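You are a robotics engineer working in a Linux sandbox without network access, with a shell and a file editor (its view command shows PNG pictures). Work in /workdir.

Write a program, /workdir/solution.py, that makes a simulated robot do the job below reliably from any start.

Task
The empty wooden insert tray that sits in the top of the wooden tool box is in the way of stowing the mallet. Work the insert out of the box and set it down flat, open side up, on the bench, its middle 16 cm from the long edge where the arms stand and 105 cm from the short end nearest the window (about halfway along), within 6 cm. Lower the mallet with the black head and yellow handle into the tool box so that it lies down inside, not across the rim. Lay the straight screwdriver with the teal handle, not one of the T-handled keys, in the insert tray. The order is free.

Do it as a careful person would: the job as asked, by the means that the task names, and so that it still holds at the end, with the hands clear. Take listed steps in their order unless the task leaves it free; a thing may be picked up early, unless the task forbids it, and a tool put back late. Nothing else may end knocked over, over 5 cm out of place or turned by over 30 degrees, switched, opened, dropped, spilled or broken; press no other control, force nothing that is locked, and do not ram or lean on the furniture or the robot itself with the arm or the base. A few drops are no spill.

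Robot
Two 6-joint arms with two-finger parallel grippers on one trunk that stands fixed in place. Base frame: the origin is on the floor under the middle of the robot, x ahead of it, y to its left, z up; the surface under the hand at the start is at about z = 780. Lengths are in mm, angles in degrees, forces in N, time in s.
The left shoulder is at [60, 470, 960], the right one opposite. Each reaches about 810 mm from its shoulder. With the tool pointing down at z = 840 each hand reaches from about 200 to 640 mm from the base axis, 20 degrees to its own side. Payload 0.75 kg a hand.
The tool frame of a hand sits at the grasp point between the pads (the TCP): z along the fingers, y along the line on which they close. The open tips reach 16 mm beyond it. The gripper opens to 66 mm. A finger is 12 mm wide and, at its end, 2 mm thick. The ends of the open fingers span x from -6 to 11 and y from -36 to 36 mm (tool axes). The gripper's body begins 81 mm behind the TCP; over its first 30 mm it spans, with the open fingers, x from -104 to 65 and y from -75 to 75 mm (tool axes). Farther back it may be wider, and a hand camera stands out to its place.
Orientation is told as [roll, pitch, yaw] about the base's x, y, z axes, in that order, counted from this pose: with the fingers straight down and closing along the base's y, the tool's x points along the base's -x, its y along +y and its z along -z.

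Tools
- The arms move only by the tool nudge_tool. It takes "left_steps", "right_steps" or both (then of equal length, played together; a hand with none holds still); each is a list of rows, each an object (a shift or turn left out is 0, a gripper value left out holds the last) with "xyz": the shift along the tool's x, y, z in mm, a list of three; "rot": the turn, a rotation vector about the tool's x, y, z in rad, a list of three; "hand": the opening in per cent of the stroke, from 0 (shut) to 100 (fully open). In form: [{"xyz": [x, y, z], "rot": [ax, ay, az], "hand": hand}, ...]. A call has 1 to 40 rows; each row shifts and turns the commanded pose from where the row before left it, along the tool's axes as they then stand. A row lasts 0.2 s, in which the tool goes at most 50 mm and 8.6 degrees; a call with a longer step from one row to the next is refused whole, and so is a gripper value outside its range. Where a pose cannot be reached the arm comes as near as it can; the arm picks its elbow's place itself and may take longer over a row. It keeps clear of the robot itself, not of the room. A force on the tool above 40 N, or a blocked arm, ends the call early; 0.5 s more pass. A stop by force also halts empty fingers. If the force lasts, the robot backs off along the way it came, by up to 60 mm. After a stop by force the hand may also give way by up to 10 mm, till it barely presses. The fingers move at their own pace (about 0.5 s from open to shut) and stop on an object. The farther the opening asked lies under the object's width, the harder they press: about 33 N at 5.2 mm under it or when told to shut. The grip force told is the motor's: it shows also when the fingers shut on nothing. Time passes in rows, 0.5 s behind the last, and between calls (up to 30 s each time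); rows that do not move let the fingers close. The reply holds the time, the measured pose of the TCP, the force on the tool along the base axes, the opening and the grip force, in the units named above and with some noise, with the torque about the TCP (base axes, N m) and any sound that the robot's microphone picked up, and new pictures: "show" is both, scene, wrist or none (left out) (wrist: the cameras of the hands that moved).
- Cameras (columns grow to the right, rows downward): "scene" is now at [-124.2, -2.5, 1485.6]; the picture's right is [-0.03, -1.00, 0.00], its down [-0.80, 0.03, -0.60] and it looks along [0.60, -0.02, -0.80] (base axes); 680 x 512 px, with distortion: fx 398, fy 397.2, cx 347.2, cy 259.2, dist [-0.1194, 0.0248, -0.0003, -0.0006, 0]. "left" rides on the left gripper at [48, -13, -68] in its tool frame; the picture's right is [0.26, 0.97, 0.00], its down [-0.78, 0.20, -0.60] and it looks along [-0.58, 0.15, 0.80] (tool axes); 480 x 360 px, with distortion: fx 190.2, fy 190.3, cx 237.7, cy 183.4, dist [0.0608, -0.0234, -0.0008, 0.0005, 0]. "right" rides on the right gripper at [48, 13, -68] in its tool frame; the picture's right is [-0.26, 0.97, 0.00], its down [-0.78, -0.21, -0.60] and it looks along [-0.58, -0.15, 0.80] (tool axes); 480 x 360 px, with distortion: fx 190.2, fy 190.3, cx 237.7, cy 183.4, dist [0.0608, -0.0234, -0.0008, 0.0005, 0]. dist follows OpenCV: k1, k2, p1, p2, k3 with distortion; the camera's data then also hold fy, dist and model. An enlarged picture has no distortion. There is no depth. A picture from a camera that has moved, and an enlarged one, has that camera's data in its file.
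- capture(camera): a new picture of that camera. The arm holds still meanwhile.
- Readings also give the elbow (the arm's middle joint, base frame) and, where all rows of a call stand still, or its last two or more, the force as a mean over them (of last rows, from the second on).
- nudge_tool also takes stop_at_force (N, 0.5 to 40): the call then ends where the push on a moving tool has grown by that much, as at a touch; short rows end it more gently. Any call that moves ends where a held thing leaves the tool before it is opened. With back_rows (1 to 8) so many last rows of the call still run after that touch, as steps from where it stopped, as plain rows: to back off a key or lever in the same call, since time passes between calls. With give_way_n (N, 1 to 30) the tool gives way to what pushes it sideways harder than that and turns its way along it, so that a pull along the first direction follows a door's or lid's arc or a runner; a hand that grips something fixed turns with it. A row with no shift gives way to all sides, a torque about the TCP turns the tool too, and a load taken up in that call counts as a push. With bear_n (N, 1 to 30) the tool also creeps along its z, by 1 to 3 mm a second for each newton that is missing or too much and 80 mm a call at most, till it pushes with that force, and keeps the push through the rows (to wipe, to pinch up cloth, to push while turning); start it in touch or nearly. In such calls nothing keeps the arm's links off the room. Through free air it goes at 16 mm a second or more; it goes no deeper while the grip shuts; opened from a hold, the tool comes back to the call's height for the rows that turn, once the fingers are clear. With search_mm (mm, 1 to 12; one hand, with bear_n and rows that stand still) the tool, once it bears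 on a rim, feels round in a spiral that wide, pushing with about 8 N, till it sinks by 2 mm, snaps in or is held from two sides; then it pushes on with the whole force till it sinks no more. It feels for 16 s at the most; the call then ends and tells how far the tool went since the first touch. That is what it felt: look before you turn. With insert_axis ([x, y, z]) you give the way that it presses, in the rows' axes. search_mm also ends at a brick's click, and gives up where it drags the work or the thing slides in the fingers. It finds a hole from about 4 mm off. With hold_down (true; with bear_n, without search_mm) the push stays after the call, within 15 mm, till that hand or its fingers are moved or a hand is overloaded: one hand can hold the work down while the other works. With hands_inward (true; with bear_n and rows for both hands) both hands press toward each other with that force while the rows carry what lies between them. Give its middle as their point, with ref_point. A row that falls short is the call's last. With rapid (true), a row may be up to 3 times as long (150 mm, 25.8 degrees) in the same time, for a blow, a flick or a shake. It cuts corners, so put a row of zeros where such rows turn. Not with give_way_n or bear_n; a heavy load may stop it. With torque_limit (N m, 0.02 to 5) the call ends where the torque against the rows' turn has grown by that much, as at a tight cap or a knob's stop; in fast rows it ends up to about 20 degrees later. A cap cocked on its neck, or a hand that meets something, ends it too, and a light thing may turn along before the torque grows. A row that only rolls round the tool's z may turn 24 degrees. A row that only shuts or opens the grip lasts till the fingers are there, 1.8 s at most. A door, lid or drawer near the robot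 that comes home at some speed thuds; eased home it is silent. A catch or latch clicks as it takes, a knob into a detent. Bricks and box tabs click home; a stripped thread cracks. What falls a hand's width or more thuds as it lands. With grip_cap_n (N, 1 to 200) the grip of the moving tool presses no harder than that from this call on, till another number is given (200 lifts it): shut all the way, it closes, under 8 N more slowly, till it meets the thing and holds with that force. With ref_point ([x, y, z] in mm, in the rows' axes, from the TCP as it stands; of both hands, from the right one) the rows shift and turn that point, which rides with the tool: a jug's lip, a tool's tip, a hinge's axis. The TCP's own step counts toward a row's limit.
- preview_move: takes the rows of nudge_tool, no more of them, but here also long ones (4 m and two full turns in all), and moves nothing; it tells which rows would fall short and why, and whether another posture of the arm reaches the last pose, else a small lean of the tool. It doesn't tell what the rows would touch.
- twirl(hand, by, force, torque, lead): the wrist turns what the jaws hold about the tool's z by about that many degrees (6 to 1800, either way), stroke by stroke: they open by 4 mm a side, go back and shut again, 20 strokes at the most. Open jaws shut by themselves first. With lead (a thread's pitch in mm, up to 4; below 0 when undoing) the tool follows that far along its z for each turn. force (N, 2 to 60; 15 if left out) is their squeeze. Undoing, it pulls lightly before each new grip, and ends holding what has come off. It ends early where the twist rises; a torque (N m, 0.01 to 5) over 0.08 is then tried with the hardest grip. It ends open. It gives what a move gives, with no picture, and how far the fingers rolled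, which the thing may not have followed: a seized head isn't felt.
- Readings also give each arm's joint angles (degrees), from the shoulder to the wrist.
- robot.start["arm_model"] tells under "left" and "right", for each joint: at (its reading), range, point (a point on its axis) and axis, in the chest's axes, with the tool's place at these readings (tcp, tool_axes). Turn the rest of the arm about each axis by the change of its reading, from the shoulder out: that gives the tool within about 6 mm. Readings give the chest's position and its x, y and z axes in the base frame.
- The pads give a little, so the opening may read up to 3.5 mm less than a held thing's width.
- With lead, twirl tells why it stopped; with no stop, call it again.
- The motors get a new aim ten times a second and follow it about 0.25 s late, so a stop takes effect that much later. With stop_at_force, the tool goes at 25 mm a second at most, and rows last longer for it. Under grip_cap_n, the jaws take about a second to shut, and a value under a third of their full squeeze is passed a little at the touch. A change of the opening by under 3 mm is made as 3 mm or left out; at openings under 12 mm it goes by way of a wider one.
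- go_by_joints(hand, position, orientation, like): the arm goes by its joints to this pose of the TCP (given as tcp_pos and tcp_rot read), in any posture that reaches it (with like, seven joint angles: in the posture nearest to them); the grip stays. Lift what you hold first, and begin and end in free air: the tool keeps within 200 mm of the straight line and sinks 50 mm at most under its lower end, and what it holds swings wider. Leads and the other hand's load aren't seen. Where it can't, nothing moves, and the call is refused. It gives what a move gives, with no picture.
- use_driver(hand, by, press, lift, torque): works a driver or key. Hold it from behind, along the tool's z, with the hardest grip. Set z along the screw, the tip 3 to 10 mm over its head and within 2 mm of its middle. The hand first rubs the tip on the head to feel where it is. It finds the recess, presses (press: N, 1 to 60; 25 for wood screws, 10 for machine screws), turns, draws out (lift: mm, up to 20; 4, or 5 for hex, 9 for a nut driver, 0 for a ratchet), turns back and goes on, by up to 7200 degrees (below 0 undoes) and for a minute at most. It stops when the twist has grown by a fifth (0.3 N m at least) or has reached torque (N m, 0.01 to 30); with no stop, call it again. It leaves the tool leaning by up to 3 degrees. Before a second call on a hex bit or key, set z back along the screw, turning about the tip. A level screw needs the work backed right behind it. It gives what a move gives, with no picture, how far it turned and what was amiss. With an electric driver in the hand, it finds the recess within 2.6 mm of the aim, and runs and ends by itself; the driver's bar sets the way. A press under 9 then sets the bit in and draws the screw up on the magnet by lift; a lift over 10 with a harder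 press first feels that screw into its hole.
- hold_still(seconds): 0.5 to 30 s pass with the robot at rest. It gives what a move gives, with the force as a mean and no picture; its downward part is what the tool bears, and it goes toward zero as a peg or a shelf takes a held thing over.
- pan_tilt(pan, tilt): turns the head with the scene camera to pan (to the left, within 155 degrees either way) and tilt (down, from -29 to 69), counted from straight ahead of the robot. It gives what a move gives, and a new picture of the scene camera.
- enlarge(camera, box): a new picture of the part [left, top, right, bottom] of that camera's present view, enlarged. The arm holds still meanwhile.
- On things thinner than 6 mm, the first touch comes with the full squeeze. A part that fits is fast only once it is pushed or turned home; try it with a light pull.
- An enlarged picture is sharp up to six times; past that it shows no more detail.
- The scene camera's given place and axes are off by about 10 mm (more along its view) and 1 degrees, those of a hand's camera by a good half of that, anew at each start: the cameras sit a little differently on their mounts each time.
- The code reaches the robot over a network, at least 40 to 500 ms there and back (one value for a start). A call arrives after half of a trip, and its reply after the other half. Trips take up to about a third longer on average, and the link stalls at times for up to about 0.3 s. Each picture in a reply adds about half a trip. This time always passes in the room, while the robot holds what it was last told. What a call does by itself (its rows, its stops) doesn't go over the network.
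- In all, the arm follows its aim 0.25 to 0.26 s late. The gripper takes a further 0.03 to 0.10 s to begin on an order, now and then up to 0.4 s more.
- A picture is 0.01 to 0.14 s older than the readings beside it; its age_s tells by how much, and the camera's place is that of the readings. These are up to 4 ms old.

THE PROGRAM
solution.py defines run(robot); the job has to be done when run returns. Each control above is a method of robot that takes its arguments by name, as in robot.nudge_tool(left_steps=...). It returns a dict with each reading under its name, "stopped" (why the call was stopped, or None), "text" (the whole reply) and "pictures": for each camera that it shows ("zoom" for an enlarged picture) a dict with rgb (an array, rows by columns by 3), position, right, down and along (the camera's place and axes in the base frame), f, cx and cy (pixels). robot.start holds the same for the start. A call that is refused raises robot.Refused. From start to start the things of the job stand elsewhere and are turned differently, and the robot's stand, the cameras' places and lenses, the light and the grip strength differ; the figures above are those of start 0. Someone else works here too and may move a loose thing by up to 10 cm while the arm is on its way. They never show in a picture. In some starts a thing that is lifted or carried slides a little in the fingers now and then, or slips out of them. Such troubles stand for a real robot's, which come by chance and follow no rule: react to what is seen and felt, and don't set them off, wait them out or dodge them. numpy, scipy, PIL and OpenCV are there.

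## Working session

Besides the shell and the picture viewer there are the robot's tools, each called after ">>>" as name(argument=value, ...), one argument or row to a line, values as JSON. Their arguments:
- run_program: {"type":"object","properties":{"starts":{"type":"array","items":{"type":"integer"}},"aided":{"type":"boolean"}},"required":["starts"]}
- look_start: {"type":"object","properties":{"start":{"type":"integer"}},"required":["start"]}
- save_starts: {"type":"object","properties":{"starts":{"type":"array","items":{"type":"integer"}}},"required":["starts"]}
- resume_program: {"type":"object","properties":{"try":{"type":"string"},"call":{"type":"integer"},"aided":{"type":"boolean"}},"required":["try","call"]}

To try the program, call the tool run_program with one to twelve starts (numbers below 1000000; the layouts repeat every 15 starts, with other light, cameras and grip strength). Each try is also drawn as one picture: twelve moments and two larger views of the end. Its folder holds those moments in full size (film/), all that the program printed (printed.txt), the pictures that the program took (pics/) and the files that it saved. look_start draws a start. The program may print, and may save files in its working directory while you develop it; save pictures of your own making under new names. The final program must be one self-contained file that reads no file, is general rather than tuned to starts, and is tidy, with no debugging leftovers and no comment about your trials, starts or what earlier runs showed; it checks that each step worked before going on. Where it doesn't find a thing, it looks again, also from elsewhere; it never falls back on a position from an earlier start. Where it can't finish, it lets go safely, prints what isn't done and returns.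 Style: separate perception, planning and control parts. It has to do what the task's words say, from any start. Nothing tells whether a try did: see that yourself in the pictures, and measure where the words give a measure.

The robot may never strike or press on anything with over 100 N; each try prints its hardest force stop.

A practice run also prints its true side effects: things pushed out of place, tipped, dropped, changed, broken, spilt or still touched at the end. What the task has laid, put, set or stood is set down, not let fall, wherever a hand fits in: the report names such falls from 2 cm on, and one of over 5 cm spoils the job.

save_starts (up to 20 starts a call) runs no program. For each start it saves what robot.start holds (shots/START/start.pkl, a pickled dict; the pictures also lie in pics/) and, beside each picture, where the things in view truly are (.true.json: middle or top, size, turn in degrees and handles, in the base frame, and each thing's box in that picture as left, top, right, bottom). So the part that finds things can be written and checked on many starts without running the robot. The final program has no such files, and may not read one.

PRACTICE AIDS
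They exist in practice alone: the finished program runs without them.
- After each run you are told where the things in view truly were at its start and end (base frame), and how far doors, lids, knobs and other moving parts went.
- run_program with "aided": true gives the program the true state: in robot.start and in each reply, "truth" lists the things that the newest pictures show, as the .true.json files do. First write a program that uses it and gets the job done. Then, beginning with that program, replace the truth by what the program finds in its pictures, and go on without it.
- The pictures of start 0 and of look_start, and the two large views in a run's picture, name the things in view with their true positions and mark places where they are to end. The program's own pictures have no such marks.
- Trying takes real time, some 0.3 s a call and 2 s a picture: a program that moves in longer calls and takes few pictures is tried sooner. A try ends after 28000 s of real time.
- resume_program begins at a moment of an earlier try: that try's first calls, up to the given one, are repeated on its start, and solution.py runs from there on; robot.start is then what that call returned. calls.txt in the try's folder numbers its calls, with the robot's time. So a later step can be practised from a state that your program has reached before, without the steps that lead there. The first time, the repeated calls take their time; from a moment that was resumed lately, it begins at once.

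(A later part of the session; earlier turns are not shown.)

```bash
cd /workdir && cat src/80_job.py
```

```text
# ----------------------------------------------------------------------------
# The job
# ----------------------------------------------------------------------------

HEAD_VIEWS = ((0, 50), (-25, 50), (25, 50))
GRIP_WIDTHS = {"tray": (2.5, 11.0), "mallet": (14.0, 29.0), "screwdriver": (11.0, 22.0)}
ZOOM_RADII = {"mallet": 210.0, "screwdriver": 135.0}
MAY_REST_HIGH = {"tray": 12.0, "mallet": 30.0, "screwdriver": 12.0}
FAIR_PRICE = 0.55
EASED_LIFT = 4.0
MAX_ROUNDS, MAX_SETBACKS, MAX_SLIDES, MAX_VIEWS, MAX_DOUBTS = 30, 6, 4, 6, 2


@dataclass
class Load:
    """What a hand holds, and its pose in the tool frame."""
    name: str
    held: Pose


class Slipped(Setback):
    """A held thing has left the fingers."""


class Job:
    def __init__(self, robot):
        self.link, self.scene = Link(robot), Scene()
        self.start = robot.start
        models = {side: ArmModel(robot.start, side) for side in SIDES}
        self.observer = Observer(models, self.scene)
        self.planners = {side: Planner(model, self.scene) for side, model in models.items()}
        self.arms = {side: Arm(self.link, model) for side, model in models.items()}
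        self.last_seen = {}
        self.setbacks = dict.fromkeys(SHAPES, 0)
        self.slides = dict.fromkeys(SHAPES, 0)

    # Looking

    def head_view(self, pan, tilt):
        return self.observer.view(self.link.call("pan_tilt", pan=pan, tilt=tilt), "scene")

    def enlarge(self, view, point, radius):
        """An enlarged view of what lies around a point in the head's latest view."""
        half = view.size / 2 / np.clip(view.size[1] * view.pose.local(point)[2] / (2 * radius * view.focal[1]), 1, 5)
        middle = np.clip(view.project(point), half, view.size - half)
        reply = self.link.call("enlarge", camera="scene", box=np.r_[middle - half, middle + half].round().astype(int).tolist())
        return self.observer.enlarged(view, reply["pictures"]["zoom"])

    def glance(self, arm, held=()):
        """Views from the head and from an arm's hand, with the box's pose and that hand's error checked by them."""
        reply = arm.pause(show="both")
        head = self.observer.view(reply, "scene")
        if self.observer.locate("box", [head], held):
            self.observer.calibrate_hand(arm.side, reply, held=held)
        return [head, self.observer.view(reply, arm.side)]

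    def look_at(self, arm, name):
        """Finds a thing near a hand. A tool is placed by that hand's camera alone, whose errors the hand shares."""
        views = self.glance(arm)
        return self.observer.locate(name, views) if name == "tray" else self.observer.locate_by_hand(name, arm.side, self.link.reply)

    def survey(self):
        """Calibrates the cameras and finds the bench and the box."""
        for side, arm in self.arms.items():
            arm.move([self.parking(arm)], Arm.BRISK)
            replies = []
            for opening in (STROKE / 2, STROKE):
                arm.set_jaws(opening)
                replies.append(arm.pause(show="wrist"))
            self.observer.calibrate_mount(side, replies)
        if not any(self.observer.calibrate(self.link.call("pan_tilt", pan=pan, tilt=tilt), self.start) for pan, tilt in HEAD_VIEWS):
            raise Setback("the tool box is nowhere to be seen")
        views = [self.observer.view(self.link.reply, "scene")]
        for pan in (-35, 35):
            views.append(self.head_view(pan, 44))
            self.scene.bench = find_bench(views, self.scene.poses["box"], self.scene.blocks())
            if self.scene.bench:
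                return
        raise Setback("the bench's edges are nowhere to be seen")

    def find_from_head(self, name, view):
        """Looks for a thing in the head's latest view, and for a tool in enlarged parts of it, the likeliest first."""
        if name not in ZOOM_RADII:
            return self.observer.locate(name, [view])
        points = self.observer.suspects(name, view)[:4]
        if name in self.scene.poses:
            known = (self.scene.poses[name] @ FINDERS[name].middle).p
            if not view.shows(known[None], self.scene.blocks(name))[0]:
                return True
            points = [known] + [point for point in points if np.linalg.norm(point - known) > 30]
        return any(self.observer.locate(name, [self.enlarge(view, point, ZOOM_RADII[name])]) for point in points)

    def search(self, name, head):
        """Looks for a thing with the hands' cameras, first where it was last and where the head's view does not reach."""
        chances = Chances(self.scene, name, head, [arm.model.shoulder for arm in self.arms.values()])
        if name in self.last_seen:
            chances.hint(self.last_seen[name], 55.0, 200.0)
        view = head
        for _ in range(MAX_VIEWS):
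            for rank, point in enumerate(self.observer.suspects(name, view)[:2] if name in FINDERS else []):
                chances.hint(point, 35.0, 80.0 / (1 + rank))
            options = [(*planner.viewpoint(self.observer.view(self.start, side), chances.points, chances.weights), side)
                       for side, planner in self.planners.items()]
            tool, _, side = max(options, key=lambda option: option[1])
            if tool is None:
                break
            arm = self.arms[side]
            self.park(but=arm)
            arm.set_jaws(STROKE)
            self.travel(arm, tool)
            if self.look_at(arm, name):
                return True
            view = self.observer.view(self.link.reply, side)
            chances.rule_out(view)
        return False

    def forget(self, name):
        if name in self.scene.poses:
            self.last_seen[name] = self.scene.poses.pop(name).p

    def take_stock(self, doubted=()):
        """Brings all poses up to date, with the arms out of the way; doubted things are looked for from near."""
        self.park()
        view = self.head_view(*HEAD_VIEWS[0])
        missing = [name for name in SHAPES if name in doubted or not self.find_from_head(name, view)]
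        for name in missing:
            if name == "box" or (name == "mallet" and self.scene.lies_in("mallet", "box") and name not in doubted):
                continue
            if name in self.scene.poses:
                self.last_seen[name] = self.scene.poses[name].p
            if not self.search(name, view):
                self.forget(name)

    # Moving

    @staticmethod
    def parking(arm):
        return leaning_tool(arm.model.shoulder + (240, 50 * np.sign(arm.model.shoulder[1]), 190), 180)

    def park(self, but=None):
        for arm in self.arms.values():
            if arm is not but and arm.tool.gap(self.parking(arm))[0] > 50:
                self.travel(arm, self.parking(arm))

    def travel(self, arm, goal, load=None, within=None):
        route = self.planners[arm.side].route(arm.tool, goal, arm.opening, *((load.name, load.held) if load else ()))
        if route is None:
            raise Setback(f"the {arm.side} arm has no clear way")
        arm.move(route[1:], Arm.CAREFUL if load else Arm.BRISK, within)

    # Taking

    def choose(self, errand, most=np.inf):
        """The arm and the grip that serve best, or None if none does for that price."""
        options = [(*planner.best_pick(errand), side) for side, planner in self.planners.items()]
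        pick, price, side = min(options, key=lambda option: option[1])
        return (self.arms[side], pick) if price < most else None

    def approach(self, arm, errand, pick, most=np.inf):
        """Brings the hand before a thing and follows it until it is seen to lie where the grip expects it."""
        name = errand.name
        self.park(but=arm)
        arm.set_jaws(STROKE)
        for _ in range(4):
            self.travel(arm, pick.ready, within=8.0)
            before = self.scene.poses[name]
            if not self.look_at(arm, name):
                self.forget(name)
                raise Setback(f"the {name} is not where it was")
            distance, angle = before.gap(self.scene.poses[name])
            if distance < 20 and angle < 8:
                return replace(pick, tool=self.scene.poses[name] @ before.inverse() @ pick.tool)
            pick, price = self.planners[arm.side].best_pick(errand, near=arm.tool)
            if price >= most:
                break
        raise Setback(f"the {name} has moved")

    @staticmethod
    def grips(arm, name):
        least, most = GRIP_WIDTHS[name]
        return least < arm.opening < most

    def grasp(self, arm, name, pick):
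        arm.set_jaws(pick.opening)
        arm.move([backed(pick.tool, 36.0)], within=3.5)
        if arm.feel(pick.tool) < 10:
            if pick.firm:
                arm.touch_down()
                arm.model.correct(self.link.reply, arm.tool.shifted((pick.tool.p[2] - arm.tool.p[2]) * UP))
            arm.set_jaws(0)
            if self.grips(arm, name) or pick.thin:
                return Load(name, pick.held)
            arm.set_jaws(pick.opening)
        arm.move([pick.ready])
        raise Setback(f"the fingers missed the {name}")

    # Carrying and setting down

    def check_grip(self, arm, load):
        self.scene.move(load.name, arm.tool @ load.held)
        if not self.grips(arm, load.name):
            raise Slipped(f"the {load.name} has slipped out")

    def check_hold(self, arm, load):
        """Looks at how the hand holds its load and at where that is to go."""
        self.check_grip(arm, load)
        blocks = placed(SHAPES[load.name], arm.tool @ load.held)
        views = self.glance(arm, [block.grown(4) for block in blocks])
        self.check_grip(arm, load)
        if load.name == "tray":
            load.held = self.observer.held_tray(views, arm.tool, load.held)
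            return
        if load.name == "screwdriver":
            self.observer.locate("tray", views, blocks)
        middle = (arm.tool @ load.held @ FINDERS[load.name].middle).p
        views[0] = self.enlarge(views[0], middle, ZOOM_RADII[load.name])
        load.held, tool = self.observer.held_tool(load.name, views, arm.tool, load.held)
        if load.name == "mallet":
            arm.model.correct(self.link.reply, tool)

    def release(self, arm, name, away):
        arm.set_jaws(GRIP_WIDTHS[name][1] + 16)
        arm.move([away])

    def set_down(self, arm, load, place):
        """Lowers a load from above its place and lets go if it has come to rest there; tells whether it has."""
        above, rest = place.above @ load.held.inverse(), place.rest @ load.held.inverse()
        arm.move([above], within=4.0)
        close = rest.toward(above, 45.0 / rest.gap(above)[0])
        clear = close.gap(above)[0] < 30 or arm.feel(close) < 20
        if clear and close.gap(above)[0] > 30:
            arm.move([close], within=5.0)
        rests = clear and arm.feel(rest, 7.0) < MAY_REST_HIGH[load.name]
        self.check_grip(arm, load)
        if rests:
            self.scene.move(load.name, place.rest)
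            self.scene.fallen.discard(load.name)
            self.release(arm, load.name, above)
        else:
            arm.move([above])
        return rests

    def loosened(self, load, taken):
        """Whether the mallet has swung or slid in the fingers so far that it is better taken anew."""
        distance, angle = load.held.inverse().gap(taken.inverse())
        return load.name == "mallet" and self.setbacks["mallet"] < 2 and (distance > 14 or angle > 14)

    def deliver(self, arm, errand, load, way):
        """Lifts a load along the way, carries it over one of its places and sets it down there."""
        taken, lifted = load.held, False
        for _ in range(10):
            try:
                if not lifted:
                    arm.move(way, within=14.0)
                self.check_hold(arm, load)
                if not lifted and self.loosened(load, taken):
                    break
                lifted = True
                place, _ = self.planners[arm.side].best_place(errand, load.held, arm.tool, per_mm=0.001)
                if place is None:
                    break
                above = place.above @ load.held.inverse()
                distance, angle = arm.tool.gap(above)
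                if distance > 25 or angle > 12:
                    self.travel(arm, above, load, within=14.0)
                elif self.set_down(arm, load, place):
                    return
            except Slipped:
                raise
            except Setback as setback:
                self.check_grip(arm, load)
                print(f"Going on with the {load.name}: {setback}.")
        raise Setback(f"the {load.name} could not be carried to its place in this grip")

    def put_back(self, arm, load, lifted):
        """Frees a hand that could not deliver its load: sets that down under where it was lifted to, or else where it is."""
        with contextlib.suppress(Setback):
            if self.grips(arm, load.name) and arm.tool.gap(lifted)[0] > 25:
                self.travel(arm, lifted, load, within=8.0)
        if self.grips(arm, load.name):
            arm.feel(arm.tool.shifted((BENCH_Z + 10 - arm.tool.p[2]) * UP))
        self.forget(load.name)
        self.scene.fallen.add(load.name)
        rise = BENCH_Z + BOX_HEIGHT + 50 - arm.tool.p[2] if self.scene.holds("box", arm.tool.p, 40) else 60.0
        self.release(arm, load.name, arm.tool.shifted(max(rise, 0) * UP))

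    def transfer(self, errand, most=np.inf):
        """Takes a thing to one of its places; tells whether there was a plan for that."""
        choice = self.choose(errand, most)
        if choice is None:
            return False
        arm = choice[0]
        pick = self.approach(arm, errand, choice[1], most + 0.15)
        way = [motion @ pick.tool for motion in errand.motions(self.scene)]
        load = self.grasp(arm, errand.name, pick)
        try:
            self.deliver(arm, errand, load, way)
        except Setback:
            self.put_back(arm, load, way[-1])
            raise
        self.look_at(arm, errand.name)
        return True

    def slide(self, errand):
        """Draws a thing over what it rests on; tells whether there was a need and a plan for that."""
        name = errand.name
        choice = self.slides[name] < MAX_SLIDES and np.linalg.norm(errand.motions(self.scene)[-1].p) > 20 and self.choose(errand)
        if not choice:
            return False
        arm = choice[0]
        pick = self.approach(arm, errand, choice[1])
        self.grasp(arm, name, pick)
        self.slides[name] += 1
        start = arm.tool
        if name != "tray":
            arm.steer([start.shifted(EASED_LIFT * UP)], Arm.FEELING)
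        arm.feel(errand.motions(self.scene)[-1] @ start.shifted(2 * UP))
        self.scene.move(name, self.scene.poses[name].shifted((arm.tool.p - start.p) * [1, 1, 0]))
        self.release(arm, name, backed(arm.tool, pick.distance))
        return True

    # Deciding

    def undone(self):
        """What is still to do, by the thing that it concerns."""
        poses, left = self.scene.poses, {}
        if "tray" not in poses or poses["tray"].gap(Pose(self.scene.tray_goal))[0] > 0.7 * GOAL_TOLERANCE:
            left["tray"] = "the insert tray is not in its place on the bench"
        if not self.scene.lies_in("mallet", "box"):
            left["mallet"] = "the mallet does not lie in the tool box"
        if not self.scene.lies_in("screwdriver", "tray"):
            left["screwdriver"] = "the screwdriver does not lie in the tray"
        for name in sorted(self.scene.fallen):
            left.setdefault(name, f"the {name} fell into its place and has not been set down there")
        return left

    def move_tray(self):
        return (self.scene.tray_seated and self.slide(SLIDE_TRAY)) or self.transfer(PLACE_TRAY)

    def move_mallet(self):
        """Where no grip serves well for both lifting the mallet and stowing it, it is first drawn nearer."""
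        if "tray" not in self.scene.poses or self.scene.tray_at_box:
            return False
        if not self.scene.holds("box", self.scene.poses["mallet"].p) and np.linalg.norm(mallet_slide(self.scene)) > 25:
            if self.transfer(STOW_MALLET, FAIR_PRICE) or self.slide(DRAW_MALLET):
                return True
        return self.transfer(STOW_MALLET)

    def move_screwdriver(self):
        """Where the screwdriver cannot be taken, the tray is drawn away from it, or it is drawn to a better spot."""
        if "tray" not in self.scene.poses or self.scene.poses["tray"].tilt > 5:
            return False
        if self.transfer(LAY_DRIVER):
            return True
        if self.scene.tray_at_box or self.scene.holds("tray", self.scene.poses["screwdriver"].p):
            return False
        if crowding(self.scene.poses["screwdriver"], placed(TRAY_BLOCKS, self.scene.poses["tray"])) > 15:
            if self.slide(DRAW_TRAY_ASIDE):
                self.take_stock()
                return "screwdriver" not in self.scene.poses or self.move_screwdriver()
        return self.slide(DRAW_DRIVER)

    def attend_to(self, name):
        """Tries the next step for a thing; tells whether there was one to try."""
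        if name not in self.scene.poses or self.setbacks[name] >= MAX_SETBACKS:
            return False
        try:
            return {"tray": self.move_tray, "mallet": self.move_mallet, "screwdriver": self.move_screwdriver}[name]()
        except Setback as setback:
            print(f"Trying again: {setback}.")
            self.setbacks[name] += 1
            return True

    def work(self):
        """Does the job step by step, looking anew after each; returns what is left undone."""
        doubted, doubts = (), 0
        for _ in range(MAX_ROUNDS):
            try:
                if self.scene.bench is None:
                    self.survey()
                self.take_stock(doubted)
                left = tuple(self.undone())
                doubted = () if any(self.attend_to(name) for name in left) else left
                doubts += bool(doubted)
                if not left or doubts > MAX_DOUBTS:
                    break
            except Setback as setback:
                print(f"Trying again: {setback}.")
        with contextlib.suppress(Setback):
            self.park()
        return list(self.undone().values()) if self.scene.bench else ["the bench or the tool box was not found, so nothing was moved"]


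def run(robot):
    left = Job(robot).work()
    print("Not done: " + "; ".join(left) + "." if left else "Done.")
```

```bash
cd /workdir && cat src/60_grasps.py
```

```text
# ----------------------------------------------------------------------------
# Planning: how to take each thing and where to put it
# ----------------------------------------------------------------------------

LEAST_EASE = 0.2
FINGER_ROOM = 62.0
PASSING_SLANT = 44.0  # at which the tray fits between the ledges
CARRY_GAPS = {"tray": 22.0, "mallet": 32.0, "screwdriver": 15.0}
WORK_WIDTH = 1120.0  # the stretch of the bench before the robot over which the hands move
BALANCE = 54.0  # along the mallet's handle
LANE, HANDY_AHEAD = 250.0, 80.0  # the mallet lies handy in a lane along the box's end, a little beyond the box's middle
FAR_LEANS = [lean for lean in itertools.product(range(-48, 49, 8), repeat=2) if np.hypot(*lean) < 58]


@dataclass
class Pick:
    """A grip: the jaws come in opened so far from that distance and shut at tool.

    The thing then has the pose held in the tool frame. A thin part does not show in the jaws' opening,
    and the fingertips may feel for the floor only where that is firm.
    """
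    tool: Pose
    held: Pose
    opening: float
    distance: float
    cost: float
    thin: bool = False
    firm: bool = True

    @property
    def ready(self):
        return backed(self.tool, self.distance)


@dataclass
class Place:
    """Poses of the thing: above its place, and at rest."""
    above: Pose
    rest: Pose
    cost: float


def pinching(point, yaw, pitch, roll, opening, floor):
    """A leaning tool with its lowest fingertip on the floor and the middle of its pads on either side of the point."""
    tool = leaning_tool(point, yaw, pitch, roll)
    tool = tool.shifted(UP * (floor - tool.apply(fingertips(opening))[:, 2].min()))
    pinch = tool.apply((PAD_MIDDLE, 0, 0))
    pinch += tool.R[:, 2] * (pinch[2] - point[2]) / -tool.R[2, 2]
    return tool.shifted((point - pinch) * [1, 1, 0])


def tray_picks(scene, offsets=(0,)):
    """Pinches on a wall, so far from its middle, with the tool leaning along that wall."""
    tray = scene.poses["tray"]
    firm = scene.tray_seated or (tray.tilt < 3 and not scene.tray_at_box)
    floor, distance, most_lean = (TRAY_WALL, 55.0, 35) if firm else (TRAY_WALL + 2, 80.0, 50)
    for side, offset, flip, pitch in itertools.product(range(4), offsets, (0, 180), range(-most_lean, most_lean + 1, 5)):
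        middle = direction(90 * side) * (TRAY_HALF[side % 2] - TRAY_WALL / 2) + direction(90 * side + 90) * offset
        tool = pinching(middle + (TRAY_WALL + TRAY_HEIGHT) / 2 * UP, 90 * side + 90 + flip, pitch, 0, 0, floor)
        cost = 0.004 * abs(pitch) + 0.002 * abs(offset) + 0.03 * (side % 2 == 0) + 0.05 * (tray.R @ tool.R[:, 0] @ (1, 0, 0) > 0.5)
        twist = abs(tray.R @ direction(90 * side + 90) @ UP)  # of the tray's weight across the narrow pads
        yield Pick(tray @ tool, tool.inverse(), 40.0, distance, cost + 0.6 * twist ** 2, firm=firm)


def tray_pulls(scene):
    return tray_picks(scene, (0, -25, 25, -45, 45, -60, 60))


def tray_lift(scene):
    """The motion that lifts the tray clear; over the box it ends level and in line with the ledges."""
    box, tray = scene.poses["box"], scene.poses["tray"]
    if not scene.tray_at_box:
        return [Pose(25 * UP + 20 * tray.R[:, 2])]
    local = box.inverse() @ tray
    return [box @ Pose.flat(0, local.p[1], BOX_HEIGHT + 28, 180 * round(local.yaw / 180)) @ tray.inverse()]


def tray_hoist(scene):
    """The motions that bring the tray up from the box's floor: aslant between the ledges, and toward the roomier end."""
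    box, tray = scene.poses["box"], scene.poses["tray"]
    local = box.inverse() @ tray
    level = Pose.flat(0, -np.copysign(70, local.p[1]), BOX_HEIGHT + 40, 180 * round(local.yaw / 180))
    aslant = Pose(R=turn([0, 1, 0], np.copysign(PASSING_SLANT, local.R[0, 2])) @ level.R) @ Pose(-TRAY_HEIGHT / 2 * UP)
    aslant.p[2] -= aslant.apply(TRAY_CORNERS)[:, 2].min()
    way = [aslant.shifted((0, local.p[1], BOX_FLOOR + 25)), aslant.shifted((0, level.p[1], BOX_HEIGHT - 15)), level]
    return [box @ pose @ tray.inverse() for pose in way]


def rim_places(scene):
    """Askew across the box's rim, where the tray cannot fall in and either arm can take it."""
    for along, yaw, flip in itertools.product((0, 30, -30), (25, -25), (0, 180)):
        rest = scene.poses["box"] @ Pose.flat(0, along, BOX_HEIGHT, yaw + flip)
        yield Place(rest.shifted(35 * UP), rest, 0.001 * np.linalg.norm(rest.p - scene.tray_goal))


def tray_slide(scene):
    """How far the seated tray must slide along the ledges to leave finger room at the end that faces its goal."""
    box = scene.poses["box"]
    toward = np.sign(box.local(scene.tray_goal)[1])
    room = BOX_INNER[1] - TRAY_HALF[1] - toward * box.local(scene.poses["tray"].p)[1]
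    return -toward * max(FINGER_ROOM - room, 0.0) * box.R[:, 1]


def best_shift(scene, name, cost):
    """Of the shifts over the bench that bring a thing up against nothing, the one with the lowest cost."""
    points, walls = scene.poses[name].apply(skin(SHAPES[name], 12)), scene.blocks(name) + STAND_BLOCKS
    shifts = [direction(way) * length for way in range(0, 360, 15) for length in (25, 40, 55, 75, 100)]
    for shift in sorted(shifts + [np.zeros(3)], key=cost):
        gaps = Room.nearest(walls, points + np.linspace(0, 1, 11)[:, None, None] * shift)
        if gaps.min() > min(gaps[0] - 2, 12):
            return shift


def crowding(handle, blocks):
    """How much room the blocks take from fingers that are to grip the screwdriver's handle at that pose."""
    return max(0.0, FINGER_ROOM - 12 - Room.nearest(blocks, handle.apply(skin(DRIVER_BLOCKS[:1], 12))[None])[0])


def tray_aside(scene):
    """The shift that takes the tray away from the screwdriver, and little from its goal."""
    tray, driver = scene.poses["tray"], scene.poses["screwdriver"]
    return best_shift(scene, "tray", lambda shift: crowding(driver, placed(TRAY_BLOCKS, tray.shifted(shift)))
                      + 0.3 * np.linalg.norm(tray.p + shift - scene.tray_goal) + 0.1 * np.linalg.norm(shift))


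def tray_places(scene):
    """Near the goal, and leaving the fingers room beside a screwdriver that lies close."""
    goal, yaw = scene.tray_goal, scene.bench.yaw
    offsets = [(x, y) for x in (-24, -12, 0, 12, 24) for y in (-24, -12, 0, 12, 24) if np.hypot(x, y) < 36]
    for (x, y), quarter in itertools.product(offsets, range(4)):
        rest = Pose(goal + scene.bench.R @ (x, y, 0), turn(UP, yaw + 90 * quarter))
        cost = (np.hypot(x, y) / 60) ** 2 + 0.1 * abs(wrap(rest.yaw - scene.poses["tray"].yaw)) / 90
        if "screwdriver" in scene.poses and not scene.lies_in("screwdriver", "tray"):
            cost += 0.01 * max(0.0, 60 - TRAY_BLOCKS[0].placed(rest).distance(scene.poses["screwdriver"].p))
        yield Place(rest.shifted(60 * UP), rest, cost)


def mallet_pinches(scene, alongs, skews, leans, opening):
    """Pinches on the mallet's handle that keep the fingers off its head."""
    mallet, fingers = scene.poses["mallet"], skin(finger_blocks(opening), 8)
    for along, flip, skew, (pitch, roll) in itertools.product(alongs, (0, 180), skews, leans):
        tool = pinching(mallet.apply((along, 0, 0)), mallet.yaw + flip + skew, pitch, roll, opening, mallet.p[2] - HEAD_RADIUS)
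        x, y, z = mallet.local(tool.apply(fingers)).T
        gap = np.maximum(np.hypot(x, z) - HEAD_RADIUS, np.abs(y) - HEAD_HALF).min()
        if gap > 2:
            cost = 0.003 * abs(pitch) + 0.00008 * roll ** 2 + 0.008 * abs(skew) + 0.03 * max(0.0, 7 - gap)
            yield along, Pick(tool, tool.inverse() @ mallet, opening, 70.0, cost)


def mallet_picks(scene):
    """Grips near the mallet's balance point that fit into the box."""
    leans = [(pitch, 0) for pitch in range(-35, 36, 5)]
    for along, pick in mallet_pinches(scene, (BALANCE, BALANCE + 4, BALANCE + 9), (0,), leans, 62.0):
        yield replace(pick, cost=pick.cost + 0.015 * (along - BALANCE))


def mallet_slide(scene):
    """The shift that brings the mallet nearest to lying handy, keeping it clear and within a lane along the box's end."""
    box, mallet = scene.poses["box"], scene.poses["mallet"]
    grip, points = mallet.apply((BALANCE, 0, 0)), mallet.apply(skin(MALLET_BLOCKS, 25))
    side = np.sign(box.local(grip)[1])
    full = (box.apply((HANDY_AHEAD, side * (BOX_HALF[1] + LANE / 2), 0)) - grip) * [1, 1, 0]
    full[0] = min(0.0, max(full[0], STAND_FRONT + 40 - points[:, 0].min()))
    shifts = [full * (x, y, 0) for x, y in itertools.product(np.linspace(0, 1, 9), repeat=2)]
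    for shift in sorted(shifts, key=lambda shift: np.linalg.norm(full - shift)):
        way = points + np.linspace(0, 1, 20)[:, None, None] * shift
        gaps, out = Room.nearest(scene.blocks("mallet"), way), (side * box.local(way)[..., 1]).max(axis=1)
        if gaps.min() > min(gaps[0] - 4, 25) and out[-1] <= max(out[0] + 4, BOX_HALF[1] + LANE):
            return shift
    return np.zeros(3)


def mallet_pulls(scene):
    """Grips for drawing the mallet over the bench. As it is not lifted, they may lean far and lie anywhere on the handle."""
    for along, pick in mallet_pinches(scene, (BALANCE, 64, 80, 150, 220), (0, -12, 12, -25, 25), FAR_LEANS, 44.0):
        yield replace(pick, cost=pick.cost + 0.002 * (along - BALANCE))


def mallet_places(scene):
    """Lengthwise in the box; where the reach is short the head dips in first."""
    box = scene.poses["box"]
    middle = (CAP[1] - HEAD_RADIUS) / 2
    for end, shift, across, dip, skew in itertools.product((90, -90), (0, 8, -8), (0, -10), (0, 10, 20, 30), (0, -6, 6)):
        head = direction(end) * shift + (across, 0, 0) - direction(end + skew) * middle
        rest = box @ lying_mallet(head[0], head[1], end + skew, BOX_FLOOR)
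        above = Pose(rest.p, rest.R @ turn([0, 1, 0], -dip - MALLET_DROOP))
        above.p[2] = box.p[2] + BOX_HEIGHT + HEAD_RADIUS + 25
        yield Place(above, rest, 0.004 * (abs(shift) + abs(across) + dip + 2 * abs(skew)))


def driver_pinches(scene, alongs, skews, leans):
    """Pinches on the screwdriver; jaws that come in askew turn it as they shut."""
    driver = scene.poses["screwdriver"]
    for along, flip, skew, (pitch, roll) in itertools.product(alongs, (0, 180), skews, leans):
        point, on_blade = driver.apply((along, 0, 0)), along > HANDLE[1]
        opening = 22.0 if on_blade else 46.0 if roll == 0 else 36.0
        tool = pinching(point, driver.yaw + flip + skew, pitch, roll, opening, driver.p[2] - HANDLE[2])
        turned = Pose(point - direction(driver.yaw + skew) * along, turn(UP, driver.yaw + skew))
        cost = 0.003 * abs(pitch) + 0.0009 * roll ** 2 + 0.00025 * skew ** 2 + 0.004 * abs(along - 6)
        yield Pick(tool, tool.inverse() @ turned, opening, 60.0, cost, on_blade)


def driver_picks(scene):
    leans = list(itertools.product(range(-40, 41, 10), (0, -10, 10, -18, 18)))
    return driver_pinches(scene, (6, -18, 22), (0, -15, 15, -30, 30), leans)


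def driver_slide(scene):
    """The shift that brings the screwdriver near the tray and yet leaves it free."""
    driver, blocks = scene.poses["screwdriver"], scene.blocks("screwdriver")
    return best_shift(scene, "screwdriver", lambda shift: crowding(driver.shifted(shift), blocks)
                      + 0.2 * np.linalg.norm(driver.p + shift - scene.tray_goal) + 0.1 * np.linalg.norm(shift))


def driver_pulls(scene):
    """Grips for drawing the screwdriver over the bench, also by its blade."""
    leans = list(itertools.product(range(-56, 57, 8), (0, -10, 10, -20, 20)))
    return driver_pinches(scene, (-22, 22, 65, 100), (0, -20, 20), leans)


def driver_places(scene):
    tray = scene.poses["tray"]
    middle = (BLADE[1] + HANDLE[0]) / 2
    for yaw, shift in itertools.product(range(0, 360, 15), (0, 15, -15)):
        origin = direction(yaw) * (shift - middle)
        rest = tray @ lying_driver(origin[0], origin[1], yaw, TRAY_WALL)
        yield Place(rest.shifted(40 * UP), rest, 0.003 * abs(shift) + 0.001 * abs(wrap(yaw - 45, 90)))


@dataclass
class Errand:
    """A way to move a thing, by functions of the scene: the grips, the motions that follow, and the places, if it is lifted."""
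    name: str
    picks: Callable
    motions: Callable
    places: Callable = None


def lifting(height):
    return lambda scene: [Pose(height * UP)]


def sliding(shift_for):
    return lambda scene: [Pose(shift_for(scene))]


PLACE_TRAY = Errand("tray", tray_picks, tray_lift, tray_places)
HOIST_TRAY = Errand("tray", tray_pulls, tray_hoist, rim_places)
SLIDE_TRAY = Errand("tray", tray_pulls, sliding(tray_slide))
DRAW_TRAY_ASIDE = Errand("tray", tray_pulls, sliding(tray_aside))
STOW_MALLET = Errand("mallet", mallet_picks, lifting(40.0), mallet_places)
DRAW_MALLET = Errand("mallet", mallet_pulls, sliding(mallet_slide))
LAY_DRIVER = Errand("screwdriver", driver_picks, lifting(46.0), driver_places)
DRAW_DRIVER = Errand("screwdriver", driver_pulls, sliding(driver_slide))


class Chances:
    """Points over the bench, each weighted by the chance that a missing thing lies there."""

    def __init__(self, scene, name, head, shoulders):
        self.blocks, self.hints = scene.blocks(name), []
        points = np.array([(x, y, BENCH_Z + 20) for x in range(220, 820, 30) for y in range(-600, 600, 30)], float)
        self.points = points[np.min([np.linalg.norm(points - shoulder, axis=1) for shoulder in shoulders], axis=0) < 740]
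        unseen = ~head.shows(self.points, self.blocks) & ~np.array([scene.holds("box", point, 25) for point in self.points])
        self.weights = 0.15 + 0.6 * unseen

    def hint(self, point, spread, weight):
        """Adds weight around a point, unless that has been done before."""
        if all(np.linalg.norm(point - hint) > 40 for hint in self.hints):
            self.hints.append(point)
            cloud = (*point[:2], BENCH_Z + 20) + np.random.default_rng(0).normal(0, (spread, spread, 0), (80, 3))
            self.points, self.weights = np.concatenate([self.points, cloud]), np.r_[self.weights, np.full(80, weight / 80)]

    def rule_out(self, view):
        self.weights = self.weights * (1 - 0.85 * view.clarity(self.points, self.blocks))


class Planner:
    """Chooses grips, places, viewpoints and routes for one arm."""

    def __init__(self, model, scene):
        self.model, self.scene = model, scene

    def surroundings(self, name, at):
        """Splits what surrounds a thing at a place into walls, and surfaces that it may rest on."""
        walls, close = list(STAND_BLOCKS), [BENCH_BLOCK]
        for other, pose in self.scene.others(name).items():
            blocks = placed(SHAPES[other], pose)
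            if other in ("box", "tray") and self.scene.holds(other, at.p):
                close.append(blocks.pop(0))
            walls += blocks
        return walls, close

    @staticmethod
    def load(name, held):
        return held.apply(skin(SHAPES[name], 25))

    def pick_ease(self, errand, pick, way, wanted):
        name, lifts = errand.name, errand.places is not None
        walls, close = self.surroundings(name, self.scene.poses[name])
        thing = placed(SHAPES[name], self.scene.poses[name])
        inside = [block for other in self.scene.contents(name) for block in placed(SHAPES[other], self.scene.poses[other])]
        ease = Room(self.model, walls + inside, close + thing, pick.opening).ease([pick.ready, pick.tool], wanted)
        if ease <= wanted:
            return ease
        room = Room(self.model, walls, close, pick.opening, ample_reach=LIFTING_REACH if lifts and name == "mallet" else AMPLE_REACH)
        return min(ease, room.ease([pick.tool] + way + ([] if lifts else [backed(way[-1], pick.distance)]), wanted))

    def winding(self, start, goal):
        """The cost of the wrist's roll between two tool poses, which has to go the long way round its end stop."""
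        first, last = (self.model.joints(tool.p[None], tool.R[None])[0][0, -1] for tool in (start, goal))
        return 0.002 * max(0.0, abs(last - first) - 130)

    def best_place(self, errand, held, start, limit=np.inf, per_mm=0.0):
        """The place with the lowest price for a tool that starts at that pose, and that price; lack of room counts toward it."""
        best, load, grip = None, self.load(errand.name, held), held.inverse()
        rooms = {}
        for place in sorted(errand.places(self.scene), key=lambda place: place.cost):
            cost = place.cost + per_mm * sum(start.gap(place.above @ grip))
            cost += self.winding(start, place.above @ grip) if cost < limit else 0.0
            if cost >= limit:
                continue
            key = tuple(self.scene.holds(case, place.rest.p) for case in ("box", "tray"))
            if key not in rooms:
                rooms[key] = Room(self.model, *self.surroundings(errand.name, place.rest), 40.0, load)
            wanted = max(LEAST_EASE, 1 + cost - limit)
            ease = rooms[key].ease([place.above @ grip, place.rest @ grip], wanted)
            if ease > wanted:
                best, limit = place, cost + 1 - ease
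        return best, limit

    def best_pick(self, errand, near=None):
        """The grip that best serves both taking the thing and putting it in one of its places, and its price."""
        options, motions = [], errand.motions(self.scene)
        reach_only = Room(self.model, [])
        for pick in errand.picks(self.scene):
            way = [motion @ pick.tool for motion in motions]
            reach = min(1.0, reach_only.reach(Track([pick.ready, pick.tool] + way, 100.0)).min())
            cost = pick.cost + (0.0 if near is None else 0.002 * sum(near.gap(pick.ready)))
            if reach > LEAST_EASE:
                options.append((cost + 1 - reach, cost, pick, way))
        best, limit, tried = None, np.inf, 0
        for bound, cost, pick, way in sorted(options, key=lambda option: option[0]):
            if bound >= limit or tried > (15 if best else 60):
                break
            ease = self.pick_ease(errand, pick, way, max(LEAST_EASE, 1 + cost - limit))
            price = cost + 1 - ease
            if ease <= LEAST_EASE or price >= limit:
                continue
            tried += 1
            place, extra = self.best_place(errand, pick.held, way[-1], limit - price) if errand.places else (True, 0.0)
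            if place:
                best, limit = pick, price + extra
        return best, limit

    def route(self, start, goal, opening, name=None, held=None):
        """A way between two tool poses, or None; name and held tell what is carried.

        A load is kept low, so that it would not fall far, and the tray stays in line with the box while it is over it.
        """
        walls = STAND_BLOCKS + [BENCH_BLOCK] + self.scene.blocks(name)
        room = Room(self.model, walls, (), opening, held and self.load(name, held))
        stops = [start, goal]
        if name == "tray" and self.scene.holds("box", (start @ held).p):
            along = self.scene.poses["box"].R[:, 1]
            stops.insert(1, start.shifted(along * (along @ ((goal @ held).p - (start @ held).p))))
        legs = [name and Router(room, a, b, CARRY_GAPS[name]).lowest() for a, b in zip(stops, stops[1:])]
        if all(legs):
            return [start] + [pose for leg in legs for pose in leg[1:]]
        return Router(room, start, goal, 18.0).roomiest(90) or Router(room, start, goal, 8.0).roomiest(150)

    def viewpoint(self, view, points, weights):
        """The tool pose from which the hand's camera, which took that view, sees the points best, and its worth."""
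        room, blocks = Room(self.model, STAND_BLOCKS + self.scene.blocks()), self.scene.blocks()
        camera = copy.copy(view)
        camera.screens = [block.grown(4) for block in placed(finger_blocks(STROKE), self.model.camera.inverse())]
        best, most = None, 0.0
        for way, reach, height, spin, pitch in itertools.product(
                range(-60, 61, 15), (300, 400, 480, 550), (200, 280), (-60, 0, 60, 140, -140), (0, 20)):
            position = self.model.shoulder * [1, 1, 0] + direction(way) * reach + (BENCH_Z + height) * UP
            tool = leaning_tool(position, way + 180, pitch) @ Pose.flat(0, 0, 0, spin)
            if abs(position[1]) > WORK_WIDTH / 2 or room.reach(Track([tool]))[0] < 0.6:
                continue
            camera.pose = tool @ self.model.camera
            worth = weights @ camera.clarity(points, blocks) * (1 - 0.001 * abs(spin))
            if worth > most and room.gap(Track([tool]))[0] > 50:
                best, most = tool, worth
        return best, most
```

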